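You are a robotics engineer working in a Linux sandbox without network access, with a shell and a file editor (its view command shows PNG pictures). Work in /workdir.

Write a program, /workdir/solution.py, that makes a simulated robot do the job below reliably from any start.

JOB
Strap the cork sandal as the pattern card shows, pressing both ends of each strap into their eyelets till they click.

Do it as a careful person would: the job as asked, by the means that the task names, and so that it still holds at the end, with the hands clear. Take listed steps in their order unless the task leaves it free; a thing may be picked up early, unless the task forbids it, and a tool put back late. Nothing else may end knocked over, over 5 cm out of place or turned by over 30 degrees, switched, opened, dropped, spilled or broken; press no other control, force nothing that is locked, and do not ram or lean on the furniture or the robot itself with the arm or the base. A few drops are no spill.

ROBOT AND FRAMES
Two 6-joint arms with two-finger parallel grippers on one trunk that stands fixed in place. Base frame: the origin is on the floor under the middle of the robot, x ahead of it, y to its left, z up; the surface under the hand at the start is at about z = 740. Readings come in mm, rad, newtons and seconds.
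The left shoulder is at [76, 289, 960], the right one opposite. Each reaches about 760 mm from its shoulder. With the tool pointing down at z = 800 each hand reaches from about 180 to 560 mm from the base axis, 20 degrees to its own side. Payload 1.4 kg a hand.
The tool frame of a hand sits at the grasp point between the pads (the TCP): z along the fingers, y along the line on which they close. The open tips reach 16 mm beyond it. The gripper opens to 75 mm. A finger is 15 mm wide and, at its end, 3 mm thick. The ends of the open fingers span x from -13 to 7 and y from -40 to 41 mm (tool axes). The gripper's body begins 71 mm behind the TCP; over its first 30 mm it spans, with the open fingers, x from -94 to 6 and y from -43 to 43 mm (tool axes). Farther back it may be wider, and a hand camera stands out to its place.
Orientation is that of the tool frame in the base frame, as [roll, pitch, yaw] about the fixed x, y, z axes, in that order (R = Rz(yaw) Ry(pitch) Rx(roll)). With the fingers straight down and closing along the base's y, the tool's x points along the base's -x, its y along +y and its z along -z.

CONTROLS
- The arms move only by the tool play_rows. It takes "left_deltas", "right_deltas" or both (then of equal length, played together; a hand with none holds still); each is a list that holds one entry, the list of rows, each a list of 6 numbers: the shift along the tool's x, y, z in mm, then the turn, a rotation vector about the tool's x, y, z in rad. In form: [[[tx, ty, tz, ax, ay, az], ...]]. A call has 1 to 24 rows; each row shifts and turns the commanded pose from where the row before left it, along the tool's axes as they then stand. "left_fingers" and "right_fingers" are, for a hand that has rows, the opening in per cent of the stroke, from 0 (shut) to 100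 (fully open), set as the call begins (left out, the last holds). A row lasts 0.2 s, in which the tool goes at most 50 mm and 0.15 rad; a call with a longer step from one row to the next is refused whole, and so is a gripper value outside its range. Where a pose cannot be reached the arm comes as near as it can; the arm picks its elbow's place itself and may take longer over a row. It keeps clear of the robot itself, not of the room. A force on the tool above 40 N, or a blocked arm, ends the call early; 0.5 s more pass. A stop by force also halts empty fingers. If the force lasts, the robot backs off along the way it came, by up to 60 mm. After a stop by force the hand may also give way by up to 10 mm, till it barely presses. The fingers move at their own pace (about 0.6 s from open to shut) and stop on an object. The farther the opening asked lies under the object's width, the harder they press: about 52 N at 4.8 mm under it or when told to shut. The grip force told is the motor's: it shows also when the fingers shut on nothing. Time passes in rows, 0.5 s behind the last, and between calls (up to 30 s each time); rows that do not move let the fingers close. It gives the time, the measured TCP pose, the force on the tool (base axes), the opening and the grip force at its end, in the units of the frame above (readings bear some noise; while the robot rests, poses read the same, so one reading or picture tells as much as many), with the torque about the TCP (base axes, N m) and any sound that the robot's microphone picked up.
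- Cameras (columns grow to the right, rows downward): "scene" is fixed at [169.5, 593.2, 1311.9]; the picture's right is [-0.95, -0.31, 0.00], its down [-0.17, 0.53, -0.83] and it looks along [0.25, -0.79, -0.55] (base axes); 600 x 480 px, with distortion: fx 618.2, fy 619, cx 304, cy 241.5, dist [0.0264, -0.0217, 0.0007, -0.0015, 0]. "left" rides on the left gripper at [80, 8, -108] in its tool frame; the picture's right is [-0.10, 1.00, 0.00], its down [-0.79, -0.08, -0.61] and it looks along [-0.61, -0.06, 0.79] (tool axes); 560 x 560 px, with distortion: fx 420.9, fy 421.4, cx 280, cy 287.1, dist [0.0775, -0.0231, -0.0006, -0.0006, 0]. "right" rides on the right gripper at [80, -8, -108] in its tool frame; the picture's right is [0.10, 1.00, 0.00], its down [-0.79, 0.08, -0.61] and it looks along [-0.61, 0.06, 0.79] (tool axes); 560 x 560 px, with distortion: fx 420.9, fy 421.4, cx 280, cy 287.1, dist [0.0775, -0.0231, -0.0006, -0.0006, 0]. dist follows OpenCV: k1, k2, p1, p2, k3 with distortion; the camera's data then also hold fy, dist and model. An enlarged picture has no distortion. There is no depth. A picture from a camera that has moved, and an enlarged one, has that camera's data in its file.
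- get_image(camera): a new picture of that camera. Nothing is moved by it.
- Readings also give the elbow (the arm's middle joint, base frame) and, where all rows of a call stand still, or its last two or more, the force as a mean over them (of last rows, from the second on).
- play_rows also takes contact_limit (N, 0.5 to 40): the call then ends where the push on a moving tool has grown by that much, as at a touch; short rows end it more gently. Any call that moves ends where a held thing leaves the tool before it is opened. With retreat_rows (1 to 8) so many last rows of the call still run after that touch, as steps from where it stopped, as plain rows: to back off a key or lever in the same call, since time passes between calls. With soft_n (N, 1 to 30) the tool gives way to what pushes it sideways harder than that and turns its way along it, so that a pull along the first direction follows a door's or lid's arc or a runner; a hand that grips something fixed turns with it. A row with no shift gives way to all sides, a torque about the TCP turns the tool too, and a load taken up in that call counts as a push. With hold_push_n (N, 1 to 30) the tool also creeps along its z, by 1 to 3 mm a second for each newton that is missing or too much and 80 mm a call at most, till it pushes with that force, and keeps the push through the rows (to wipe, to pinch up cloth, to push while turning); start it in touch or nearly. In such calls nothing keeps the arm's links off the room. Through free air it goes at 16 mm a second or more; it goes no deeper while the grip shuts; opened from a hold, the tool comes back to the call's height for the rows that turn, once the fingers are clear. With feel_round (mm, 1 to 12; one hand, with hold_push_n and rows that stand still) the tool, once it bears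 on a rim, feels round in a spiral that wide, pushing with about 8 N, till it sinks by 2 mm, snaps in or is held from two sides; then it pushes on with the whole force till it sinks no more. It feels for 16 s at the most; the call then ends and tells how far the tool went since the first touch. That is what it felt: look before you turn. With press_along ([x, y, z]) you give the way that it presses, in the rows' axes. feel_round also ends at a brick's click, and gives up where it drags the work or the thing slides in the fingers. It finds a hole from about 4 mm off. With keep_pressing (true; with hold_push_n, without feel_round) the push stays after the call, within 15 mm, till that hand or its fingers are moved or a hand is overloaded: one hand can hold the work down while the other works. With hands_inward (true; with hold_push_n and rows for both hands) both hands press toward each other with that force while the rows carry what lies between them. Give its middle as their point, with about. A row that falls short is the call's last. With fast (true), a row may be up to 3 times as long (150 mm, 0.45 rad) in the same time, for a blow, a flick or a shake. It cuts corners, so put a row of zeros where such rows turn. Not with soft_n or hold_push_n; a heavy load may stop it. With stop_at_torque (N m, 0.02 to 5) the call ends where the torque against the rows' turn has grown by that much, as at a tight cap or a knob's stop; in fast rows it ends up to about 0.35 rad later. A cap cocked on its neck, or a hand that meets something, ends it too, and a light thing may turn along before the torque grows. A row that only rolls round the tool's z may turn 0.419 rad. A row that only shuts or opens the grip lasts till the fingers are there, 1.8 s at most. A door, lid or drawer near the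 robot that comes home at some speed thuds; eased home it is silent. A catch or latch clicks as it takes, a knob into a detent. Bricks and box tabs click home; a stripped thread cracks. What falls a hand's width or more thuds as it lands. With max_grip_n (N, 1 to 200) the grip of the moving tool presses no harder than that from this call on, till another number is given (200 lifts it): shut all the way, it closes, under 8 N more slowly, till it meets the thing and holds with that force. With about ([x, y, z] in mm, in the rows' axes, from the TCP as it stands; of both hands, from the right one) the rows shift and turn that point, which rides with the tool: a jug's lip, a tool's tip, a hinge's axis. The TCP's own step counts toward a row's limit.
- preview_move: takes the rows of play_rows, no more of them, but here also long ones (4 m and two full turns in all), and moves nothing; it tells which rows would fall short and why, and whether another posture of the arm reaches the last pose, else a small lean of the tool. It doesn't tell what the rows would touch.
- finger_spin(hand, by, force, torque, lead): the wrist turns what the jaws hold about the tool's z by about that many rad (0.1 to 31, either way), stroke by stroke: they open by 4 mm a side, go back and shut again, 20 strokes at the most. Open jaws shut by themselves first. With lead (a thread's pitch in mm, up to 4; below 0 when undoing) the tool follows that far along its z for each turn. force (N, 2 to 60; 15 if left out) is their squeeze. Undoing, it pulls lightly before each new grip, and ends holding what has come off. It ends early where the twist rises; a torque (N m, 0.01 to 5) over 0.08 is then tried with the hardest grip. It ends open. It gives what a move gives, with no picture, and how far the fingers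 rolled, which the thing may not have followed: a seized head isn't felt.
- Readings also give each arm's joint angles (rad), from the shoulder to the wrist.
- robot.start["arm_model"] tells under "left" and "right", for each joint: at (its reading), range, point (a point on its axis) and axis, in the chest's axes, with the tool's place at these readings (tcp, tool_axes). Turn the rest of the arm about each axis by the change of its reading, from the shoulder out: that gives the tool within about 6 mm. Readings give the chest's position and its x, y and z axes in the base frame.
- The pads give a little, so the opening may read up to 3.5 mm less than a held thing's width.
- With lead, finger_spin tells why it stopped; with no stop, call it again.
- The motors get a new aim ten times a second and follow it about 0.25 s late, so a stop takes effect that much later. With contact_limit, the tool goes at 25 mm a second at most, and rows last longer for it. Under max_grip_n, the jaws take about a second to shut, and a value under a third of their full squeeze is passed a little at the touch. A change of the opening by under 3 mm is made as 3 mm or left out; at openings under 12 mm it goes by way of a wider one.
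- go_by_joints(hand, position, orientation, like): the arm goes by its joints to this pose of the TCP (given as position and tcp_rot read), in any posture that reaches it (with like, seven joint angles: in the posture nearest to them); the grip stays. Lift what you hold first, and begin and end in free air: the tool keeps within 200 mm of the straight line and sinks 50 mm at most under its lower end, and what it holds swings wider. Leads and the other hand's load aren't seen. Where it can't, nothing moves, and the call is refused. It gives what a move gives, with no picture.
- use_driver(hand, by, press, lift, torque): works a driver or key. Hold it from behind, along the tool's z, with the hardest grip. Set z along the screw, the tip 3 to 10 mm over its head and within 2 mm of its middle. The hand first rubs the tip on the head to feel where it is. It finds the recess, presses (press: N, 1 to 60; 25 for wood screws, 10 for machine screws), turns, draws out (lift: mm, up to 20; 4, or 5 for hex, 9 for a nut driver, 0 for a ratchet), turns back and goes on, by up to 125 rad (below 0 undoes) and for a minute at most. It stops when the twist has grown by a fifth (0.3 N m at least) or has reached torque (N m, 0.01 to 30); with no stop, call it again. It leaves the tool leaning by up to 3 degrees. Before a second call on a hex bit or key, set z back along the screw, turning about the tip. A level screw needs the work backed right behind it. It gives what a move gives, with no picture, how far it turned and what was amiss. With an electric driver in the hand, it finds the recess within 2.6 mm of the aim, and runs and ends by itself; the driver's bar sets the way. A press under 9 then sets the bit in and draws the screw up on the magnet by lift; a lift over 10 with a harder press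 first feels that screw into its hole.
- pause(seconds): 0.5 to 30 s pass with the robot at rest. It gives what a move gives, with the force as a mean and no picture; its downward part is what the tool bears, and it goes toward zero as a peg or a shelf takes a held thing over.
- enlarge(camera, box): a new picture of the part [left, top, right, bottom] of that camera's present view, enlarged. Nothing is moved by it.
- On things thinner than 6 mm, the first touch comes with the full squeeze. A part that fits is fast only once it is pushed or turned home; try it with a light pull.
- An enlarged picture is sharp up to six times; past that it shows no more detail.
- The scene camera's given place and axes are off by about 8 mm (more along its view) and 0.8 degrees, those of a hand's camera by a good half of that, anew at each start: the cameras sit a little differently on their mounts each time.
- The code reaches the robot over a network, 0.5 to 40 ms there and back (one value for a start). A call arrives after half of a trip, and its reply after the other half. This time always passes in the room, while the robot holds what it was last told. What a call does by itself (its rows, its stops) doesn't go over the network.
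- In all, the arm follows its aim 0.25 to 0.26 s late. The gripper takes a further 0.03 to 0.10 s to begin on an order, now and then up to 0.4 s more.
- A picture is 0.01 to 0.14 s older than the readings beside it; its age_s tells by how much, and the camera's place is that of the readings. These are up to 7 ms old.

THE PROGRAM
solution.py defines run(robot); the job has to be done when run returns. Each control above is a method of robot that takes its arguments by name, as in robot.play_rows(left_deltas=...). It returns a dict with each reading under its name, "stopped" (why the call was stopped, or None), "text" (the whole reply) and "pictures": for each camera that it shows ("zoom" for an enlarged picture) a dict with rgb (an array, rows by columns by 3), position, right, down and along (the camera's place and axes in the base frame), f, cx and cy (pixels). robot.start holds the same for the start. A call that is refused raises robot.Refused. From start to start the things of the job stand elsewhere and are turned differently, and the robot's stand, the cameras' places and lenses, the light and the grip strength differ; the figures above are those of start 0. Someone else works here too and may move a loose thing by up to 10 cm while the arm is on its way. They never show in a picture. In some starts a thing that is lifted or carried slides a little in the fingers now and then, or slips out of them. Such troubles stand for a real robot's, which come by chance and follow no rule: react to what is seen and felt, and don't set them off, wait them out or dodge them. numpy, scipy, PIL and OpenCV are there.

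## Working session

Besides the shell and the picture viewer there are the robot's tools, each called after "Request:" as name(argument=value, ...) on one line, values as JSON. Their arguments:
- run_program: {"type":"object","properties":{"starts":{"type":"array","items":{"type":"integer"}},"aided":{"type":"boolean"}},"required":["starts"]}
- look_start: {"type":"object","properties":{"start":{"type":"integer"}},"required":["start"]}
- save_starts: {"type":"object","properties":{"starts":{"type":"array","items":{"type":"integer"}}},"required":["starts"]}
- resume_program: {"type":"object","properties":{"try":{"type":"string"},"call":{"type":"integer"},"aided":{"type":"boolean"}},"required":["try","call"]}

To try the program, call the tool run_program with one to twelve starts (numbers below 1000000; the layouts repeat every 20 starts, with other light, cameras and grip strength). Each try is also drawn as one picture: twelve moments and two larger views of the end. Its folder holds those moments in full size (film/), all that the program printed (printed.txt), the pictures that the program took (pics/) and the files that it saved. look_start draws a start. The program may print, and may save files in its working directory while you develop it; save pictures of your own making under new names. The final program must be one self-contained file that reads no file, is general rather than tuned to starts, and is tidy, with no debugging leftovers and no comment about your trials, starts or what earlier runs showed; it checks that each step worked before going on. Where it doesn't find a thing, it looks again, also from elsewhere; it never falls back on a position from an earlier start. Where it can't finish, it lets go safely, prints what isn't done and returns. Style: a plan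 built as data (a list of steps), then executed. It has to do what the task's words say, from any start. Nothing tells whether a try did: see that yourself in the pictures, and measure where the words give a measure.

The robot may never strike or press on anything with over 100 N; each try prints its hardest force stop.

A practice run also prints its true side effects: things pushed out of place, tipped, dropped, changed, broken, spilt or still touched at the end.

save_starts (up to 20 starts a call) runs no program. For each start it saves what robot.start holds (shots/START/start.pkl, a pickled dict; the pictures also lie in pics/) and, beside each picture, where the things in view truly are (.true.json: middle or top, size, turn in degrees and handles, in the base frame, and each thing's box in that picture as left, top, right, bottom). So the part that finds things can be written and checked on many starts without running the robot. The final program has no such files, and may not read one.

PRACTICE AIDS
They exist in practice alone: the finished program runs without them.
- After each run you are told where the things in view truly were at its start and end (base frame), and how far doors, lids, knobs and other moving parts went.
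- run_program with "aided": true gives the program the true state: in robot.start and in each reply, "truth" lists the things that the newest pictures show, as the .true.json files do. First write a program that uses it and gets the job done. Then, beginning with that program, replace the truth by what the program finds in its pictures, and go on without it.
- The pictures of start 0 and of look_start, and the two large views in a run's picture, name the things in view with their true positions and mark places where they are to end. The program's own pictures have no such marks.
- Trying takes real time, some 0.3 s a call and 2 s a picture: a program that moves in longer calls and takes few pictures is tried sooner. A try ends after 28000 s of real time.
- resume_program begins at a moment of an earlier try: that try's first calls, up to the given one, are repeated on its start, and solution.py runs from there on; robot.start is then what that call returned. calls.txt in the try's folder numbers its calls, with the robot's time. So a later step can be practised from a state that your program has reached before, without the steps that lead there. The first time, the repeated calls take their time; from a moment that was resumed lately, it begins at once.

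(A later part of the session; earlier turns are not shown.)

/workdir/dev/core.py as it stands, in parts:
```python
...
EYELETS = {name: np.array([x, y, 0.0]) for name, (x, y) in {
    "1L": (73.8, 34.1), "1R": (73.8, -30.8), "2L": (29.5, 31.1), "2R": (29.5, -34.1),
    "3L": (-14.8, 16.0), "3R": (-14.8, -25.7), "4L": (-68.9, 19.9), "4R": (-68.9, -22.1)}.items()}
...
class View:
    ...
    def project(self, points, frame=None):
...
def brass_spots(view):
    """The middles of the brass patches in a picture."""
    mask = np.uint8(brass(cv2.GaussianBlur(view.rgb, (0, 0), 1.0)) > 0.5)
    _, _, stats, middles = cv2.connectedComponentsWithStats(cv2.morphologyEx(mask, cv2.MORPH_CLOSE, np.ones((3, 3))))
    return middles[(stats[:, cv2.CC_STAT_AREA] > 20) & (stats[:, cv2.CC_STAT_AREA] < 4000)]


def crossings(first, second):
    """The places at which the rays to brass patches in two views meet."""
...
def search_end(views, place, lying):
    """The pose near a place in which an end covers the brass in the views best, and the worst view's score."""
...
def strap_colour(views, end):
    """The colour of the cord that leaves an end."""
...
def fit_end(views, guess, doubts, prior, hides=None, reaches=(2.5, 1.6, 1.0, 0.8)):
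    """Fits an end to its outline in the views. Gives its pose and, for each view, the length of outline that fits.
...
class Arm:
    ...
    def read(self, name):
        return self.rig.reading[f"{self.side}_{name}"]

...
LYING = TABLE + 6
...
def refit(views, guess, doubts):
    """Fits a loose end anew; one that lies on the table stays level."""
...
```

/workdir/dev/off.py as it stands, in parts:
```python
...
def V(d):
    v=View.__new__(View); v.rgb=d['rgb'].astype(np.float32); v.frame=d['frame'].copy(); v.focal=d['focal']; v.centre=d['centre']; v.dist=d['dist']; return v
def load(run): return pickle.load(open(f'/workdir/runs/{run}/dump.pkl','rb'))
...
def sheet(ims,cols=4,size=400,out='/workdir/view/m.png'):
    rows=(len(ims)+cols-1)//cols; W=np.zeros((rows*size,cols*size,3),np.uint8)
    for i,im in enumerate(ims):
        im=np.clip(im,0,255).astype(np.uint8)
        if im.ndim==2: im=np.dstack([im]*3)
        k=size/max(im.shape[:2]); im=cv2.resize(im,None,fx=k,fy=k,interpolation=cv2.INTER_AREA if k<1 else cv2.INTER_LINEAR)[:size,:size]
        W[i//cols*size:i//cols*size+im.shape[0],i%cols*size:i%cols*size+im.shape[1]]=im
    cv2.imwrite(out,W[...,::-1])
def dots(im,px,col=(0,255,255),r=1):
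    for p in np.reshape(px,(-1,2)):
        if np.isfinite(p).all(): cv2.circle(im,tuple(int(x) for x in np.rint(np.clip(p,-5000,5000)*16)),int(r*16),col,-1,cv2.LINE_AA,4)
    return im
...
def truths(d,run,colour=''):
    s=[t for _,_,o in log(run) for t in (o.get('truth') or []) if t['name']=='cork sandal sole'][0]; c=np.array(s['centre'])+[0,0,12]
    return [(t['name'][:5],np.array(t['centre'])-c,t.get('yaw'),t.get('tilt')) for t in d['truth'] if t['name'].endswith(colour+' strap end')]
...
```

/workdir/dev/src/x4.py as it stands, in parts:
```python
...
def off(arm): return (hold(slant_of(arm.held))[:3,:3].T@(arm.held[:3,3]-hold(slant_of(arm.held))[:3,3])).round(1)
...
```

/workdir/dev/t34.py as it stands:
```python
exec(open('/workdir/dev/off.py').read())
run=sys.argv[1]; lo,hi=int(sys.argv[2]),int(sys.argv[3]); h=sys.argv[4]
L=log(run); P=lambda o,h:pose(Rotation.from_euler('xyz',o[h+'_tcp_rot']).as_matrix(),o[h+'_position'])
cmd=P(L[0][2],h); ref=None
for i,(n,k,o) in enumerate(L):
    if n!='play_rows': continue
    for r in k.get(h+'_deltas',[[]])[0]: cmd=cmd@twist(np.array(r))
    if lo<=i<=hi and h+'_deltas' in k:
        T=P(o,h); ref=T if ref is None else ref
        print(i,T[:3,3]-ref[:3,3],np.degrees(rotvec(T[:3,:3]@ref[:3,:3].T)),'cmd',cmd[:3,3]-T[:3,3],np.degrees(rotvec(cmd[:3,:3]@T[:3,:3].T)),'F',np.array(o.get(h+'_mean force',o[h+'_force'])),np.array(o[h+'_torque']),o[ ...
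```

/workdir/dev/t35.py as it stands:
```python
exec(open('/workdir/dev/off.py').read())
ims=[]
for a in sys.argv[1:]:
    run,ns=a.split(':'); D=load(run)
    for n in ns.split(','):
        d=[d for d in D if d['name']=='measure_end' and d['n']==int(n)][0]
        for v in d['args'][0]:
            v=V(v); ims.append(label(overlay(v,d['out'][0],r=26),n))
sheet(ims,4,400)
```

Request:
run_program(starts=[0,9,2], aided=true)

```text
start 0: the program ran to its end; ended at 713 s after 605 calls; force stops 0; side effects: sa white strap a is still touched; picture: runs/028_start0/film.png
truly, at the start (base frame, mm): red strap middle [291.0, -170.0, 744.0]; red strap end middle [215.0, -192.0, 746.0], turned -73.0 degrees; red strap end middle [366.0, -147.0, 746.0], turned -73.0 degrees; white strap middle [290.0, 94.0, 744.0]; white strap end middle [203.0, 106.0, 746.0], turned -98.0 degrees; white strap end middle [378.0, 82.0, 746.0], turned -98.0 degrees; green strap middle [424.0, -238.0, 744.0]; green strap end middle [326.0, -235.0, 746.0], turned -92.0 degrees; green strap end middle [522.0, -240.0, 746.0], turned -92.0 degrees; black strap middle [317.0, 39.0, 743.0]; black strap end middle [211.0, 6.0, 746.0], turned -73.0 degrees; black strap end middle [422.0, 72.0, 746.0], turned -73.0 degrees; heel plate middle [324.0, 214.0, 759.0], turned 180.0 degrees; heel tip middle [246.0, 214.0, 762.0], turned 180.0 degrees; block heel middle [399.0, 214.0, 764.0], turned 180.0 degrees; cork sandal sole middle [335.0, -69.0, 760.0], turned 0.0 degrees
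truly, at the end (base frame, mm): red strap middle [392.0, -69.0, 812.0]; red strap end middle [410.0, -36.0, 775.0], turned -157.0 degrees; red strap end middle [366.0, -103.0, 777.0], turned -162.0 degrees; white strap middle [378.0, -72.0, 842.0]; white strap end middle [387.0, -121.0, 823.0], turned -14.0 degrees; white strap end middle [372.0, -39.0, 785.0], turned 26.0 degrees; green strap middle [424.0, -238.0, 744.0]; green strap end middle [326.0, -235.0, 746.0], turned -92.0 degrees; black strap middle [313.0, 41.0, 743.0]; black strap end middle [208.0, 5.0, 746.0], turned -69.0 degrees; black strap end middle [419.0, 71.0, 746.0], turned -77.0 degrees; cork sandal sole middle [336.0, -70.0, 760.0], turned 0.0 degrees; heel plate middle [324.0, 214.0, 759.0], turned 180.0 degrees; block heel middle [399.0, 214.0, 764.0], turned 180.0 degrees; pattern card middle [559.0, -20.0, 860.0], turned -92.0 degrees; heel tip middle [246.0, 214.0, 762.0], turned 180.0 degrees
0.6 [ 1.6  0.  -0.3] 88
taken 10.6 [-1.4  0.   0.2] 111
  115 2R pred [  5.  -19.1  11.2] tip [  6.1 -19.1  15.1] [-0. -0.] [18. 32.] [2 1] [([6.5, -19.9, 14.0], 1)]
  120 2R pred [-0.3 -0.5  2.7] tip [ 0.2 -2.2  2.1] [-1.  0.] [11. 32.] [2 1] [([0.5, -2.9, 2.0], 0)]
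  123 2R pred [ 0.1 -1.1  3.3] tip [ 0.2 -1.6  3.3] [ 0. -1.] [10. 34.] [2 1] [([0.5, -1.9, 3.0], 0)]
  126 2R pred [ 0.1 -0.8  2.9] tip [ 0.5 -1.   3.3] [ 0. -1.] [10. 34.] [2 1] [([0.5, -0.9, 3.0], 0)]
  147 press False 20 [ 0.5  0.1 -0.9] [ 0.1  0.4 -6.8]
  171 press False 20 [ 0.1  0.4 -6.8] [ 0.2 -0.3 -7.5]
  195 press False 20 [ 0.2 -0.3 -7.5] [ 0.7 -1.7 -7.6]
  206 press True 7 [ 0.7 -1.7 -7.6] [ 2.1 -3.3 -8.7]
  217 1L pred [ 0.9  0.3 10.6] tip [-1.8  0.2 10.3] [0. 1.] [38. 36.] [3 1] [([-0.8, -0.1, 10.0], 1)]
  223 1L pred [-0.4  0.6  2.4] tip [-0.4  1.2  2. ] [-0.  0.] [38. 29.] [3 1] [([0.2, 0.9, 2.0], 1)]
  236 press True 12 [-0.5 -0.1 -1.5] [ -1.1   2.6 -10.4]
done red 242 289.9 37
white picked 10.6 [ 1.4  0.  -0.6] 259
taken 10.4 [1. 0. 1.] 316
  320 2L pred [ 5.5 18.2 11.8] tip [ 5.9 17.1  8.8] [-0. -0.] [10. 21.] [1 0] [([6.5, 19.9, 14.0], 1)]
  325 2L pred [0.4 0.4 2.2] tip [1.4 1.5 2. ] [-0. -1.] [ 4. 10.] [1 0] [([1.5, 3.9, 6.0], 0)]
  328 2L pred [0.5 0.4 3.6] tip [0.5 0.9 3.8] [-0. -1.] [ 5. 17.] [1 0] [([0.5, 2.9, 8.0], 0)]
  349 press False 20 [ 0.9  0.1 -3.1] [-1.6  3.3 -5. ]
  369 press False 20 [-1.6  3.3 -5. ] [-3.5  3.9 -5. ]
  389 press False 20 [-3.5  3.9 -5. ] [-4.8  4.9 -6.2]
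  413 press False 20 [-4.8  4.9 -6.2] [ -3.1  12.7 -19.8]
  437 press False 20 [ -3.1  12.7 -19.8] [ -3.2  15.1 -22. ]
  461 press False 20 [ -3.2  15.1 -22. ] [ -1.3  20.7 -27.5]
  485 press False 20 [ -1.3  20.7 -27.5] [ -6.3  34.3 -41.5]
  509 press False 20 [ -6.3  34.3 -41.5] [ -3.5  36.4 -43.3]
  533 press False 20 [ -3.5  36.4 -43.3] [ -2.4  39.1 -44.8]
  557 press False 20 [ -2.4  39.1 -44.8] [ -3.7  41.3 -46.3]
  581 press False 20 [ -3.7  41.3 -46.3] [ -2.2  44.6 -47.1]
  605 press False 20 [ -2.2  44.6 -47.1] [ -3.   48.4 -48.9]
Traceback (most recent call last):
  File "solution.py", line 1378, in run
    press_first(a,colour,A,B); press_last(b,colour,B)
    ~~~~~~~~~~~^^^^^^^^^^^^^^
  File "solution.py", line 1306, in press_first
    plug(arm, colour, name, heading)
    ~~~~^^^^^^^^^^^^^^^^^^^^^^^^^^^^
  File "solution.py", line 1295, in plug
    raise Trouble(f"the {colour} strap did not snap into eyelet {name}")
<run_path>.Trouble: the white strap did not snap into eyelet 2L

start 9: the program ran to its end; ended at 225 s after 213 calls; force stops 0; side effects: none; picture: runs/028_start9/film.png
truly, at the start (base frame, mm): red strap middle [425.0, -52.0, 744.0]; red strap end middle [346.0, -63.0, 746.0], turned -82.0 degrees; red strap end middle [503.0, -41.0, 746.0], turned -82.0 degrees; white strap middle [408.0, 228.0, 744.0]; white strap end middle [322.0, 208.0, 746.0], turned -77.0 degrees; white strap end middle [494.0, 248.0, 746.0], turned -77.0 degrees; green strap middle [437.0, -161.0, 744.0]; green strap end middle [340.0, -177.0, 746.0], turned -80.0 degrees; green strap end middle [533.0, -144.0, 746.0], turned -80.0 degrees; black strap middle [426.0, 159.0, 743.0]; black strap end middle [315.0, 153.0, 746.0],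 turned -87.0 degrees; black strap end middle [536.0, 165.0, 746.0], turned -87.0 degrees; heel tip middle [346.0, 314.0, 762.0], turned 180.0 degrees; heel plate middle [424.0, 314.0, 759.0], turned 180.0 degrees; cork sandal sole middle [435.0, 31.0, 760.0], turned 0.0 degrees; cork filler middle [357.0, 402.0, 759.0], turned -180.0 degrees
truly, at the end (base frame, mm): red strap middle [493.0, 34.0, 812.0]; red strap end middle [509.0, 66.0, 775.0], turned -157.0 degrees; red strap end middle [466.0, -2.0, 776.0], turned -159.0 degrees; white strap middle [408.0, 228.0, 744.0]; white strap end middle [322.0, 208.0, 746.0], turned -77.0 degrees; white strap end middle [494.0, 248.0, 746.0], turned -77.0 degrees; green strap middle [437.0, -161.0, 744.0]; green strap end middle [340.0, -177.0, 746.0], turned -80.0 degrees; green strap end middle [533.0, -144.0, 746.0], turned -80.0 degrees; black strap middle [426.0, 159.0, 743.0]; black strap end middle [315.0, 153.0, 746.0], turned -87.0 degrees; black strap end middle [536.0, 165.0, 746.0], turned -87.0 degrees; cork sandal sole middle [436.0, 31.0, 760.0], turned 1.0 degrees; heel tip middle [346.0, 314.0, 762.0], turned 180.0 degrees; spindle rest middle [250.0, -490.0, 752.0], turned -90.0 degrees; heel block middle [470.0, -330.0, 762.0], turned -90.0 degrees
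red picked 10.5 [ 0.5  0.  -0.7] 84
taken 10.5 [ 0.4  0.  -2.2] 129
  133 2R pred [  6.5 -18.4  11.1] tip [  4.9 -17.1  12.1] [-1.  1.] [10. 36.] [2 1] [([5.5, -18.9, 12.0], 1)]
  140 2R pred [-0.9 -1.2  0.9] tip [ 0.1 -2.8  0.5] [0. 0.] [ 4. 27.] [2 1] [([0.5, -2.9, 0.0], 2)]
  147 2R pred [ 0.6 -0.3  3.2] tip [ 1.4 -2.1  3. ] [ 0. -2.] [ 3. 31.] [2 1] [([1.5, -1.9, 3.0], 2)]
  154 2R pred [-0.2 -0.4  4.6] tip [-1.1  0.1  3.9] [ 0. -1.] [ 4. 31.] [2 1] [([-1.5, 0.1, 4.0], 0)]
  165 press True 10 [ 0.4 -0.2 -1. ] [ -0.1  -0.5 -10.9]
  176 1L pred [-1.1  0.1 10.3] tip [-3.3 -3.9 10.7] [1. 1.] [30. 35.] [2 2] [([-2.8, -3.1, 11.0], 1)]
  181 1L pred [-0.3  0.9  2.6] tip [-0.2  0.7  2.7] [2. 1.] [23. 31.] [1 2] [([0.2, 1.9, 2.0], 2)]
  194 press True 12 [-0.   0.1 -1.4] [ -0.6   0.2 -10.3]
done red 200 205.2 37
Traceback (most recent call last):
  File "solution.py", line 1376, in run
    pick_up(a,colour); print(colour,'picked',a.gap(),off(a),robot.n); STATE(rig)
    ~~~~~~~^^^^^^^^^^
  File "solution.py", line 1097, in pick_up
    raise Trouble(f"no end of the {colour} strap was found within reach")
<run_path>.Trouble: no end of the white strap was found within reach

start 2: the program ran to its end; ended at 261 s after 268 calls; force stops 0; side effects: none; picture: runs/028_start2/film.png
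truly, at the start (base frame, mm): red strap middle [509.0, -245.0, 744.0]; red strap end middle [430.0, -241.0, 746.0], turned -93.0 degrees; red strap end middle [588.0, -249.0, 746.0], turned -93.0 degrees; white strap middle [476.0, 90.0, 744.0]; white strap end middle [388.0, 89.0, 746.0], turned -89.0 degrees; white strap end middle [564.0, 93.0, 746.0], turned -89.0 degrees; green strap middle [450.0, -327.0, 744.0]; green strap end middle [359.0, -364.0, 746.0], turned -68.0 degrees; green strap end middle [540.0, -289.0, 746.0], turned -68.0 degrees; black strap middle [479.0, 18.0, 743.0]; black strap end middle [369.0, 18.0, 746.0], turned -90.0 degrees; black strap end middle [590.0, 19.0, 746.0], turned -90.0 degrees; unsoled court shoe middle [475.0, 371.0, 830.0], turned -180.0 degrees; stretcher handle middle [300.0, -538.0, 766.0], turned 90.0 degrees; leather sole middle [475.0, 495.0, 782.0], turned -180.0 degrees; spindle rest middle [300.0, -640.0, 752.0], turned -90.0 degrees
truly, at the end (base frame, mm): red strap middle [543.0, -117.0, 813.0]; red strap end middle [560.0, -84.0, 775.0], turned -159.0 degrees; red strap end middle [516.0, -152.0, 777.0], turned -166.0 degrees; white strap middle [476.0, 90.0, 744.0]; white strap end middle [388.0, 89.0, 746.0], turned -89.0 degrees; green strap middle [450.0, -327.0, 744.0]; green strap end middle [359.0, -364.0, 746.0], turned -68.0 degrees; green strap end middle [540.0, -289.0, 746.0], turned -68.0 degrees; black strap middle [479.0, 18.0, 743.0]; black strap end middle [369.0, 18.0, 746.0], turned -90.0 degrees; black strap end middle [590.0, 19.0, 746.0], turned -90.0 degrees; cork sandal sole middle [486.0, -119.0, 760.0], turned 0.0 degrees; heel tip middle [396.0, 164.0, 762.0], turned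 180.0 degrees; heel plate middle [474.0, 164.0, 759.0], turned 180.0 degrees; stretcher handle middle [300.0, -538.0, 766.0], turned 90.0 degrees; block heel middle [549.0, 164.0, 764.0], turned 180.0 degrees
red picked 10.7 [0.8 0.  0.3] 89
taken 10.3 [ 0.3  0.  -0.1] 151
  155 2R pred [  2.2 -20.   12.2] tip [  1.8 -17.5  16. ] [-0.  0.] [13. 34.] [2 1] [([2.5, -18.9, 16.0], 0)]
  162 2R pred [-0.2 -0.5  2.2] tip [ 0.3 -2.8  1.5] [-1.  1.] [ 4. 29.] [3 1] [([0.5, -3.9, 1.0], 1)]
  167 2R pred [-0.3 -0.9  4. ] tip [ 0.  -2.4  3.8] [ 0. -2.] [ 8. 34.] [4 1] [([0.5, -1.9, 4.0], 1)]
  173 2R pred [ 0.  -0.7  3. ] tip [-0.1  0.1  2.7] [ 0. -0.] [ 8. 29.] [4 1] [([-0.5, 0.1, 3.0], 1)]
  194 press False 20 [1.2 0.6 0.9] [-0.3  2.3 -8.9]
  207 press True 9 [-0.3  2.3 -8.9] [ 1.  -0.5 -9.5]
  218 1L pred [-0.1 -0.6 10.3] tip [ 1.9 -2.2  9.5] [-0.  0.] [35. 32.] [0 1] [([0.2, -4.1, 11.0], 2)]
  225 1L pred [-0.9  0.5  2.5] tip [-2.7 -0.2  3.6] [-1.  0.] [30. 24.] [1 1] [([-1.8, -0.1, 3.0], 1)]
  230 1L pred [-0.7  0.3  4.3] tip [-0.2 -0.6  4.5] [1. 1.] [36. 27.] [2 1] [([0.2, -1.1, 5.0], 1)]
  237 1L pred [-0.2  0.7  4.6] tip [-0.2  0.6  4.6] [1. 1.] [13. 29.] [1 1] [([0.2, 0.9, 5.0], 1)]
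  249 press True 11 [ 0.4 -0.2 -2.9] [ -0.    0.2 -11. ]
done red 255 242.6 35
Traceback (most recent call last):
  File "solution.py", line 1376, in run
    pick_up(a,colour); print(colour,'picked',a.gap(),off(a),robot.n); STATE(rig)
    ~~~~~~~^^^^^^^^^^
  File "solution.py", line 1097, in pick_up
    raise Trouble(f"no end of the {colour} strap was found within reach")
<run_path>.Trouble: no end of the white strap was found within reach
```

```bash
cd /workdir && python3 dev/t34.py 028_start0 127 210 right | cut -c1-170 | awk 'NR%2==1 || /snap/'; python3 dev/t35.py 028_start0:115,126,320,325,328,217
```

```text
127 [0. 0. 0.] [0. 0. 0.] cmd [ 0.17  1.9  -1.19] [ 0.5  -0.23 -0.09] F [ 0.3 -1.7  2.7] [-0.14  0.03  0.03] 10.6 
129 [-0.9 -0.4 -1.4] [-0.27 -0.1  -0.  ] cmd [-2.71 -1.2  -5.88] [-1.84  0.29  0.47] F [ 4.87 -1.68  0.68] [ 0.    0.04 -0.03] 10.6 
131 [ 0.7 -1.5 -5.1] [-1.63 -0.71  0.28] cmd [  2.89  -7.89 -16.69] [-5.22 -1.7   0.26] F [ 0.13 -0.09  5.3 ] [0.17 0.06 0.  ] 10.6 
133 [ 0.9 -3.  -7.3] [-1.74 -0.92  0.11] cmd [  4.14 -12.2  -24.6 ] [-8.   -1.99  0.68] F [-4.34  0.42 12.4 ] [ 0.18 -0.01  0.03] 10.6 
135 [ 0.3 -1.9 -8.2] [-1.87 -0.37  0.29] cmd [  2.15 -15.83 -27.65] [-9.15 -2.04  0.99] F [ 0.62 -0.22 14.1 ] [0.08 0.06 0.07] 10.6 
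137 [ 0.4 -2.5 -9.2] [-2.23 -0.58  0.09] cmd [  3.52 -19.19 -32.5 ] [-10.91  -2.78   1.3 ] F [ 2.45  0.57 13.66] [0.22 0.05 0.03] 10.6 
139 [  0.9  -3.4 -10.2] [-2.52 -0.6   0.29] cmd [  6.47 -24.45 -40.08] [-13.7   -4.1    1.23] F [-3.34  0.84 20.41] [0.15 0.01 0.06] 10.6 
141 [  0.1  -3.3 -10.5] [-2.7  -0.97  0.17] cmd [  3.08 -28.84 -44.81] [-15.8   -3.26   1.91] F [ 2.09  0.83 21.6 ] [0.18 0.1  0.07] 10.6 
143 [ -0.2  -3.  -11. ] [-3.3  -0.97  0.38] cmd [  7.58 -35.39 -51.71] [-18.3   -4.6    1.76] F [ 0.67 -0.31 25.39] [0.28 0.11 0.06] 10.6 
145 [ -0.9  -3.2 -11.7] [-3.48 -0.64  0.57] cmd [  6.67 -37.69 -53.36] [-19.17  -4.7    1.96] F [ 1.11  0.46 26.73] [0.29 0.09 0.03] 10.6 
147 [-0.7  0.6 -5.8] [-0.6  -0.71 -0.1 ] cmd [ 0.6  -0.12 -4.7 ] [-1.28 -0.2   0.45] F [ 2.4 -2.1  3.6] [-0.13  0.04  0.06] 10.6 
149 [-1.   0.4 -5.1] [-0.89 -0.74  0.16] cmd [ 0.88  0.1  -2.87] [-0.99 -0.17  0.19] F [ 1.2  1.4 -0.7] [ 0.13 -0.02 -0.06] 21.6 
151 [-0.9  1.  -4.8] [-0.86 -0.81  0.19] cmd [ 0.46  0.49 -1.16] [-0.67 -0.05  0.19] F [ 2.26 -0.54 -0.21] [0.08 0.03 0.  ] 10.6 
153 [-1.1  0.5 -6.3] [-1.98 -1.1   0.54] cmd [  0.92  -4.76 -10.89] [-3.36 -0.68  0.16] F [-0.77  0.01  3.77] [0.15 0.   0.01] 10.6 
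155 [-0.7 -0.1 -7.3] [-2.1  -1.1   0.36] cmd [  0.05  -7.34 -15.76] [-4.93 -0.83  0.44] F [-0.9   0.18  7.11] [ 0.12 -0.02  0.03] 10.6 
157 [-0.3 -0.9 -7.9] [-2.16 -1.29 -0.04] cmd [  2.62 -10.52 -21.99] [-7.22 -1.76  0.91] F [-1.49  0.14  8.46] [ 0.22 -0.02 -0.02] 10.6 
159 [-0.2 -1.5 -8.9] [-2.73 -1.2   0.31] cmd [  3.88 -16.49 -31.09] [-10.28  -2.78   1.12] F [ 0.9   0.06 14.33] [0.1  0.1  0.07] 10.6 
161 [-0.6 -0.9 -9.3] [-2.97 -1.38  0.63] cmd [  3.75 -19.86 -34.37] [-11.54  -2.88   1.09] F [ 2.6   0.24 14.17] [0.18 0.14 0.05] 10.6 
163 [-0.9 -0.7 -9.9] [-3.24 -1.48  0.63] cmd [  9.75 -25.78 -41.24] [-14.25  -4.47   0.81] F [ 0.55 -1.1  18.92] [0.26 0.13 0.05] 10.6 
165 [ -0.6  -1.3 -10.5] [-3.67 -1.32  0.29] cmd [ 12.15 -31.42 -47.17] [-16.83  -5.6    1.04] F [-2.96 -0.85 23.71] [ 0.38  0.11 -0.01] 10.6 
167 [ -1.4  -1.2 -11.2] [-4.07 -1.55  0.32] cmd [  6.05 -35.75 -49.99] [-18.26  -4.4    1.93] F [-0.72  0.13 27.06] [0.17 0.06 0.05] 10.6 
169 [ -2.8  -1.2 -11.5] [-4.33 -1.16  0.59] cmd [  4.02 -37.32 -50.92] [-18.73  -4.45   2.33] F [ 1.72  0.55 25.21] [ 0.32  0.19 -0.01] 10.6 
171 [-0.8  1.4 -5.2] [-3.02 -0.91  0.45] cmd [ 0.26 -1.05 -4.85] [-1.41 -0.36  0.15] F [ 3.4 -1.1  0.4] [ 0.07 -0.02 -0.02] 10.6 
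173 [-0.6  0.8 -4.9] [-3.35 -1.34  0.39] cmd [ 0.05 -0.41 -2.62] [-1.08  0.08  0.2 ] F [ 3.9 -0.3 -2.8] [ 0.1  -0.03  0.01] 21.6 
175 [-0.7  0.5 -4.9] [-3.26 -1.26  0.2 ] cmd [ 0.63  0.39 -0.6 ] [-0.53  0.07  0.17] F [ 1.29 -0.17 -0.13] [ 0.07  0.03 -0.02] 10.6 
177 [-0.2 -0.6 -6.4] [-4.05 -1.59  0.34] cmd [ 2.64 -4.04 -9.68] [-3.27 -0.96  0.19] F [ 2.88 -0.51  4.09] [0.03 0.03 0.03] 10.6 
179 [-0.3 -1.  -6.8] [-4.23 -1.43  0.25] cmd [ -0.4   -6.25 -13.58] [-4.61 -0.59  0.65] F [2.68 0.35 6.02] [0.03 0.03 0.  ] 10.6 
181 [ 0.6 -1.9 -7.8] [-4.61 -1.57  0.37] cmd [  5.7  -11.67 -23.26] [-7.88 -2.7   0.36] F [-4.38  0.81 11.33] [0.18 0.01 0.02] 10.6 
183 [-0.6 -0.6 -8.3] [-5.   -1.67  0.41] cmd [  6.26 -16.22 -27.23] [-9.37 -2.81  0.54] F [-1.57 -0.83 12.33] [0.27 0.01 0.05] 10.6 
185 [-0.6 -1.2 -9.5] [-5.63 -1.62  0.48] cmd [  3.11 -22.71 -34.58] [-12.01  -2.91   0.84] F [-1.17  0.14 18.08] [0.17 0.08 0.01] 10.6 
187 [-0.9 -1.1 -9.4] [-5.4  -1.75  0.28] cmd [  4.79 -23.34 -35.46] [-12.75  -3.3    1.  ] F [ 0.52 -0.58 19.21] [0.12 0.09 0.04] 10.6 
189 [-0.9 -0.9 -9.8] [-6.12 -2.3   0.44] cmd [  7.91 -30.58 -42.34] [-15.51  -3.98   0.88] F [ 0.79 -0.46 21.09] [0.29 0.14 0.07] 10.6 
191 [ -1.3  -1.7 -10.8] [-6.57 -2.04  0.39] cmd [  7.44 -35.68 -47.21] [-17.6   -4.24   1.3 ] F [ 0.47  0.14 26.5 ] [0.19 0.11 0.06] 10.6 
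193 [ -1.9  -1.8 -11. ] [-6.54 -1.8   0.48] cmd [  5.07 -36.24 -47.44] [-17.89  -3.95   1.64] F [ 0.93  0.22 25.44] [0.31 0.12 0.  ] 10.6 
195 [-0.4  0.2 -4.7] [-5.52 -1.75  0.31] cmd [ 0.43 -0.64 -4.29] [-1.02 -0.11  0.23] F [ 4.7 -1.   0.2] [-0.1   0.05  0.06] 10.6 
197 [-0.7  0.4 -4.4] [-5.73 -1.67  0.65] cmd [ 0.71 -0.85 -2.06] [-0.8  -0.21 -0.09] F [ 1.1 -0.1 -1.7] [ 0.1  -0.02  0.  ] 21.6 
199 [-1.1 -0.6 -3.8] [-5.79 -1.86  0.43] cmd [ 1.28 -0.26 -0.63] [-0.76 -0.   -0.  ] F [ 4.3  -0.08 -0.77] [-0.02  0.02  0.06] 10.6 
201 [ 0.1 -2.3 -5.5] [-6.87 -2.39  0.54] cmd [  2.02  -5.5  -10.62] [-3.52 -0.56  0.04] F [2.79 0.22 4.68] [0.05 0.02 0.02] 10.6 
203 [ 0.9 -2.4 -6.7] [-6.92 -2.26  0.48] cmd [  6.41  -8.35 -14.39] [-4.94 -1.93 -0.11] F [-1.81  0.23  6.7 ] [0.19 0.06 0.02] 10.6 
204 [ 0.6 -2.8 -7.1] [-6.95 -2.18  0.45] cmd [  4.01 -10.74 -17.93] [-6.29 -1.58  0.23] F [2.09 0.84 7.61] [0.05 0.09 0.07] 10.6 snap
205 [ 0.3 -2.6 -6.7] [-6.68 -2.08  0.39] cmd [ 2.86 -5.57 -9.8 ] [-3.79 -0.88  0.19] F [-1.2  1.3  4.4] [ 0.    0.02 -0.01] 10.6 
207 [-0.1 -1.8 -4.7] [-6.32 -1.72  0.36] cmd [ 1.68 -1.09 -2.61] [-1.12 -0.36  0.04] F [ 2.44  0.82 -1.34] [0.04 0.01 0.01] 21.6 
210 [ -68.2 -229.8  170.1] [-38.96 -49.74  67.85] cmd [0.09 0.69 0.01] [-0.32  0.12  0.36] F [ 4.5 -0.4  2.7] [ 0.03 -0.02 -0.04] 21.6 
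```

View /workdir/view/m.png

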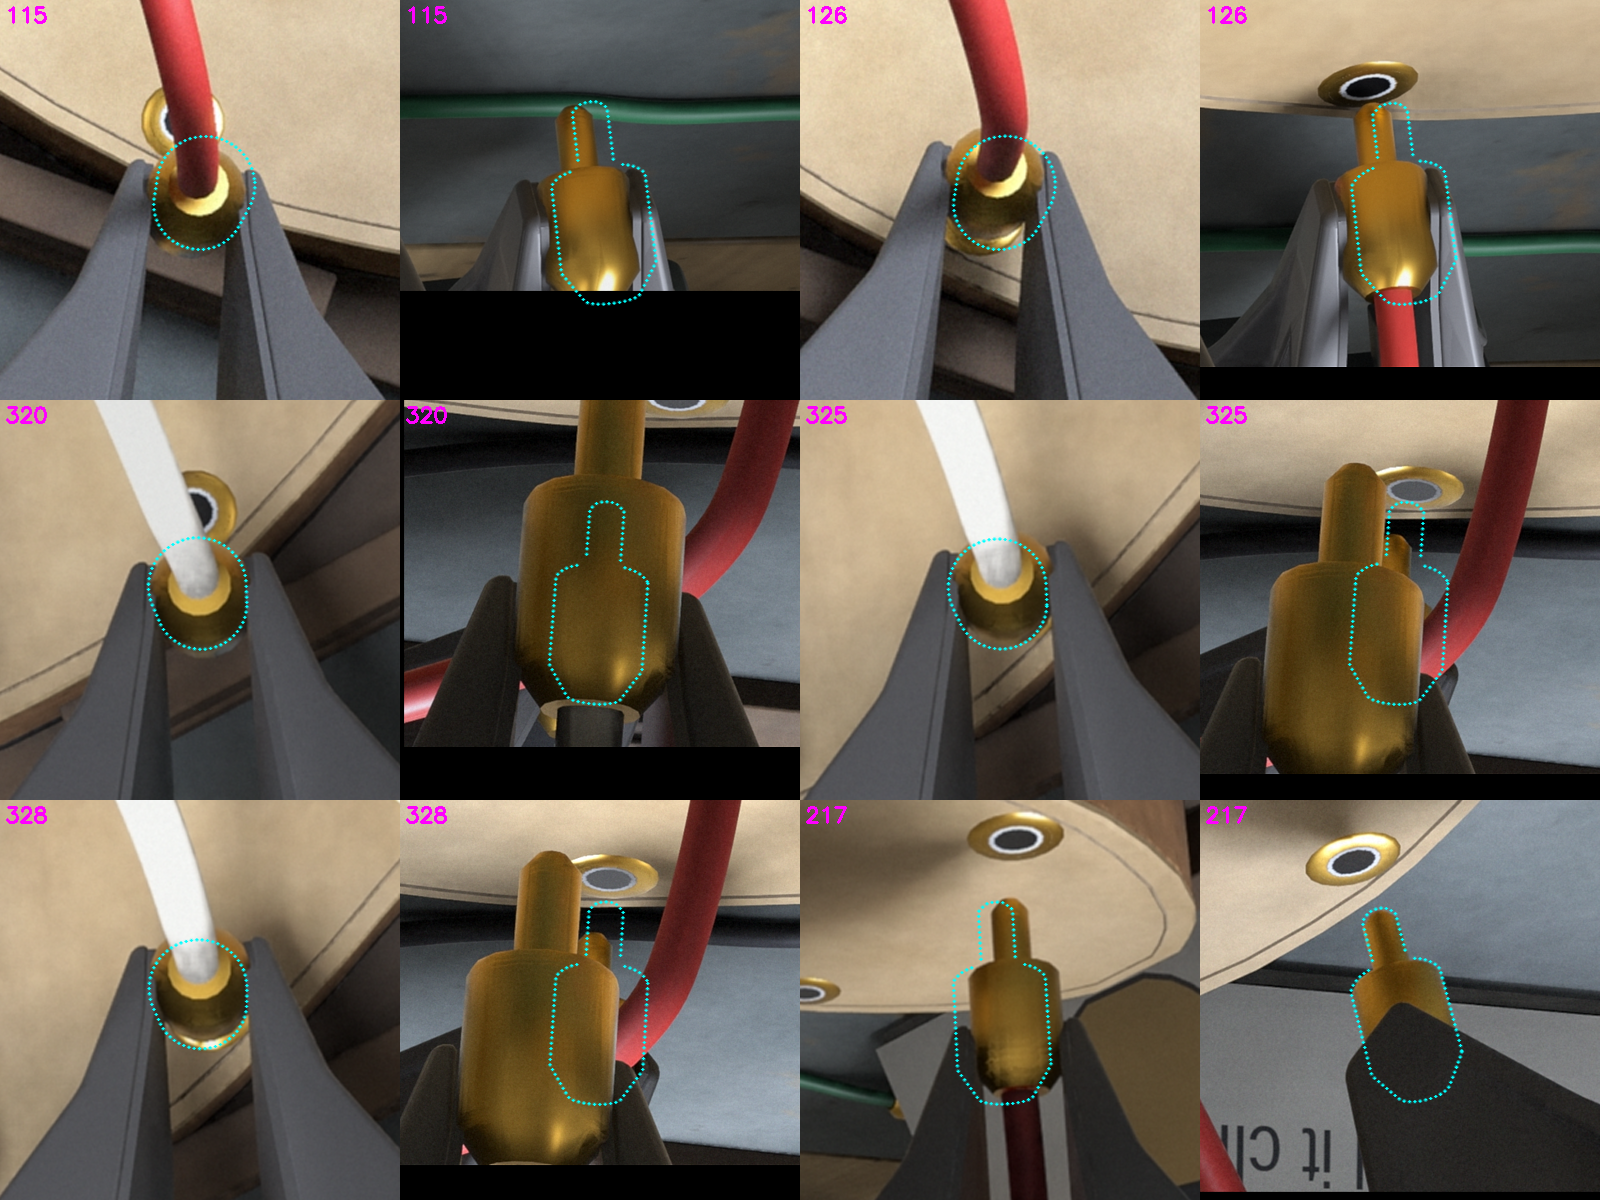

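```bash
cd /workdir && cat > dev/t38.py <<'E'
exec(open('/workdir/dev/off.py').read())
for run in sys.argv[1:]:
    for d in load(run):
        if d['name']=='refit' and len(d['args'][0])>=3:
            g=d['args'][1]; e,l=d['out']; T=truths(d,run)
            if not T: continue
            t=min(T,key=lambda t:np.linalg.norm(t[1]-g[:3,3])); R=e[:3,:3]
            vs=[V(v) for v in d['args'][0]]
            e1,l1=fit_end(vs[-1:],e,[0.01],lambda x:np.r_[(x[:3,3]-e[:3,3])/30,(x[:3,2]-e[:3,2])/0.02])
            print(run,d['n'],t[0],'guess-truth',R.T@(g[:3,3]-t[1]),'fit-truth',R.T@(e[:3,3]-t[1]),'size only',R.T@(e1[:3,3]-t[1]),np.round(l))
E
python3 dev/t38.py 026_start0 026_start9 026_start2 028_start0 028_start9 028_start2
```

```text
026_start0 80 red s guess-truth [ 1.37 -1.9   0.79] fit-truth [ 0.95 -1.65  1.96] size only [ 1.28 -1.58  2.81] [44. 59. 29.]
026_start0 82 red s guess-truth [ 0.95 -1.64  1.96] fit-truth [ 0.15 -1.64  1.55] size only [ 0.06 -1.61  1.41] [39. 60. 34.]
026_start0 103 red s guess-truth [ 0.33 -1.69  1.46] fit-truth [1.28 0.37 0.12] size only [1.8  0.38 0.36] [46. 49. 55.]
026_start0 105 red s guess-truth [1.28 0.37 0.11] fit-truth [ 0.94  0.27 -0.25] size only [ 1.09  0.29 -0.22] [45. 49. 58.]
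026_start0 263 white guess-truth [1.75 0.59 0.37] fit-truth [ 0.93 -0.02  1.75] size only [0.51 0.02 0.78] [48. 55. 31.]
026_start0 266 white guess-truth [ 0.93 -0.02  1.75] fit-truth [0.94 1.41 0.95] size only [0.74 1.43 0.39] [48. 55. 37.]
026_start0 334 white guess-truth [8.98 0.72 0.24] fit-truth [ 6.92 -0.05  2.24] size only [ 5.55 -0.02  1.74] [39. 48. 52.]
026_start0 336 white guess-truth [ 5.95 -0.78  1.63] fit-truth [ 5.73 -0.8   1.29] size only [ 4.56 -0.78  0.86] [38. 48. 50.]
026_start9 79 red s guess-truth [1.18 1.01 0.11] fit-truth [1.86 1.51 0.66] size only [2.77 1.71 2.71] [44. 55. 30.]
026_start9 81 red s guess-truth [1.86 1.52 0.65] fit-truth [ 1.31  1.26 -0.21] size only [ 1.13  1.16 -0.72] [43. 55. 38.]
026_start9 102 red s guess-truth [-0.69  0.25  0.98] fit-truth [ 0.57 -1.03  0.7 ] size only [ 0.71 -1.03  0.77] [58. 46. 56.]
026_start9 105 red s guess-truth [ 0.57 -1.03  0.7 ] fit-truth [ 0.85 -0.25  0.18] size only [ 0.9  -0.24  0.15] [58. 44. 55.]
026_start9 207 black guess-truth [-47.15  25.11 -44.45] fit-truth [-46.97  25.08 -44.33] size only [-46.97  25.08 -44.33] [13. 12.  0.]
026_start2 86 red s guess-truth [ 2.44 -2.16  1.6 ] fit-truth [ 0.93 -2.59  2.48] size only [ 0.67 -2.61  1.93] [53. 44. 31.]
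026_start2 89 red s guess-truth [ 0.93 -2.59  2.49] fit-truth [ 1.43 -3.6   1.44] size only [ 1.18 -3.63  0.68] [55. 43. 34.]
026_start2 186 red s guess-truth [ 0.76 -2.81 -4.44] fit-truth [ 3.24 -6.54 -6.39] size only [10.89 -7.11 -2.4 ] [59. 45. 14.]
028_start0 80 red s guess-truth [-1.35 -2.07  2.09] fit-truth [ 0.99 -1.77  2.92] size only [ 1.18 -1.73  3.42] [48. 59. 29.]
028_start0 83 red s guess-truth [-0.93 -0.24  3.42] fit-truth [0.12 0.04 2.67] size only [-0.34 -0.05  0.91] [46. 60. 33.]
028_start0 104 red s guess-truth [1.67 0.95 0.1 ] fit-truth [2.82 0.58 0.21] size only [3.25 0.6  0.44] [55. 49. 49.]
028_start0 107 red s guess-truth [2.47 1.6  1.12] fit-truth [ 2.25  0.98 -0.48] size only [ 1.69  0.99 -0.73] [55. 48. 52.]
028_start0 252 white guess-truth [-1.25 -0.12  1.21] fit-truth [ 0.42 -0.07  2.31] size only [ 0.46 -0.06  2.5 ] [50. 55. 31.]
028_start0 255 white guess-truth [-1.5   0.92  2.89] fit-truth [0.28 0.81 1.96] size only [-0.21  0.84 -0.  ] [52. 55. 35.]
028_start0 309 white guess-truth [ 5.2  -0.27  2.98] fit-truth [ 6.42 -0.45  2.22] size only [2.77 0.04 0.15] [54. 40. 48.]
028_start0 312 white guess-truth [ 6.41 -1.5   1.99] fit-truth [ 6.12 -1.56  1.72] size only [ 2.93 -1.15 -0.01] [56. 41. 48.]
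028_start9 78 red s guess-truth [ 1.46  1.67 -0.23] fit-truth [1.82 1.68 0.26] size only [2.84 1.82 2.38] [56. 53. 31.]
028_start9 80 red s guess-truth [-0.1   0.73  0.89] fit-truth [1.33 1.1  0.13] size only [ 1.13  0.98 -0.74] [57. 53. 35.]
028_start9 124 red s guess-truth [-1.61 -1.63  1.1 ] fit-truth [-0.13 -1.67 -0.04] size only [-0.04 -1.67 -0.01] [55. 46. 57.]
028_start9 126 red s guess-truth [-0.32 -1.67  0.43] fit-truth [-0.19 -1.65  0.45] size only [-0.09 -1.64  0.47] [55. 46. 55.]
028_start2 81 red s guess-truth [ 0.54 -2.92  3.15] fit-truth [ 1.04 -2.71  3.83] size only [ 0.68 -2.71  2.98] [57. 46. 32.]
028_start2 84 red s guess-truth [ 0.07 -4.17  4.2 ] fit-truth [ 1.5  -4.15  3.39] size only [ 1.09 -4.22  1.79] [57. 46. 31.]
028_start2 144 red s guess-truth [-3.29  2.15 -0.93] fit-truth [-0.85  2.09 -0.87] size only [ 0.77  2.05 -0.03] [57. 46. 57.]
028_start2 147 red s guess-truth [-0.85  2.09 -0.87] fit-truth [-0.88  2.02 -0.96] size only [ 0.43  2.   -0.43] [57. 45. 60.]
```

```bash
cd /workdir && cat > dev/t39.py <<'E'
exec(open('/workdir/dev/off.py').read())
ims=[]
for run in sys.argv[1:]:
  for d in [d for d in load(run) if d['name']=='find_ends'][-2:]:
    views=[V(v) for v in d['args'][0]]
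    print(run,d['n'],[(t[0],t[1]) for t in truths(d,run)])
    for p in crossings(*views):
        if -42<p[2]<60 and min(np.linalg.norm(p-e) for e in EYELETS.values())>12:
            lying=p[2]<LYING+5; e,s=search_end(views,np.r_[p[:2],LYING] if lying else p,lying); e2,l=refit(views,e,[1,1]); print('  ',p,e2[:3,3],e2[:3,2],round(s,2),np.round(l),strap_colour(views,e2))
    for v in views:
        im=v.rgb.astype(np.uint8).copy(); dots(im,brass_spots(v),r=2); dots(im,v.project(np.array([t[1] for t in truths(d,run)])),(255,0,255),2); ims.append(im)
sheet(ims,4,420)
E
python3 dev/t39.py 028_start9 028_start2
```

```text
028_start9 207 [('red s', array([74., 35.,  3.])), ('red s', array([ 31., -33.,   4.])), ('white', array([-113.,  177.,  -26.])), ('white', array([ 59., 217., -26.])), ('green', array([ -95., -208.,  -26.])), ('green', array([  98., -175.,  -26.])), ('black', array([-120.,  122.,  -26.])), ('black', array([101., 134., -26.]))]
   [ 99.26 135.42 -27.06] [102.23 135.56 -27.07] [ 1.    0.05 -0.  ] 0.68 [60. 57.] black
028_start9 213 [('red s', array([74., 35.,  3.])), ('red s', array([ 31., -33.,   4.])), ('white', array([-113.,  177.,  -26.])), ('white', array([ 59., 217., -26.])), ('green', array([ -95., -208.,  -26.])), ('green', array([  98., -175.,  -26.])), ('black', array([-120.,  122.,  -26.])), ('black', array([101., 134., -26.]))]
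   [-116.26  121.84  -30.11] [-117.69  122.5   -27.3 ] [-1.   -0.05 -0.  ] 0.49 [66. 70.] black
   [-123.19  146.78   34.36] [-121.59  145.11   43.87] [ 0.44 -0.43  0.79] 0.41 [ 9. 17.] white
   [-109.49  178.12  -30.36] [-110.49  178.23  -27.47] [-0.98 -0.21 -0.  ] 0.49 [66. 64.] white
   [ 97.55 133.17 -23.37] [102.95 133.32 -26.67] [ 1.    0.05 -0.  ] 0.54 [39. 47.] black
   [ -5.39 283.66 -16.87] [ -6.87 282.93 -25.53] [-1.   -0.08 -0.  ] 0.26 [19. 18.] white
028_start2 262 [('red s', array([75., 35.,  3.])), ('red s', array([ 31., -33.,   5.])), ('white', array([-97., 208., -26.])), ('white', array([ 79., 212., -26.])), ('green', array([-126., -245.,  -26.])), ('green', array([  55., -170.,  -26.])), ('black', array([-116.,  137.,  -26.])), ('black', array([105., 138., -26.]))]
   [-11.16 285.94 -15.75] [-13.85 274.   -10.7 ] [ 0.97 -0.07 -0.22] 0.43 [19. 16.] black
   [ 75.07 214.88 -26.28] [ 73.62 215.12 -26.26] [ 0.86 -0.51 -0.  ] 0.27 [17. 23.] black
   [102.03 141.4  -28.38] [103.76 141.86 -27.82] [-1.    0.06  0.  ] 0.29 [14. 36.] black
028_start2 268 [('red s', array([75., 35.,  3.])), ('red s', array([ 31., -33.,   5.])), ('white', array([-97., 208., -26.])), ('white', array([ 79., 212., -26.])), ('green', array([-126., -245.,  -26.])), ('green', array([  55., -170.,  -26.])), ('black', array([-116.,  137.,  -26.])), ('black', array([105., 138., -26.]))]
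```

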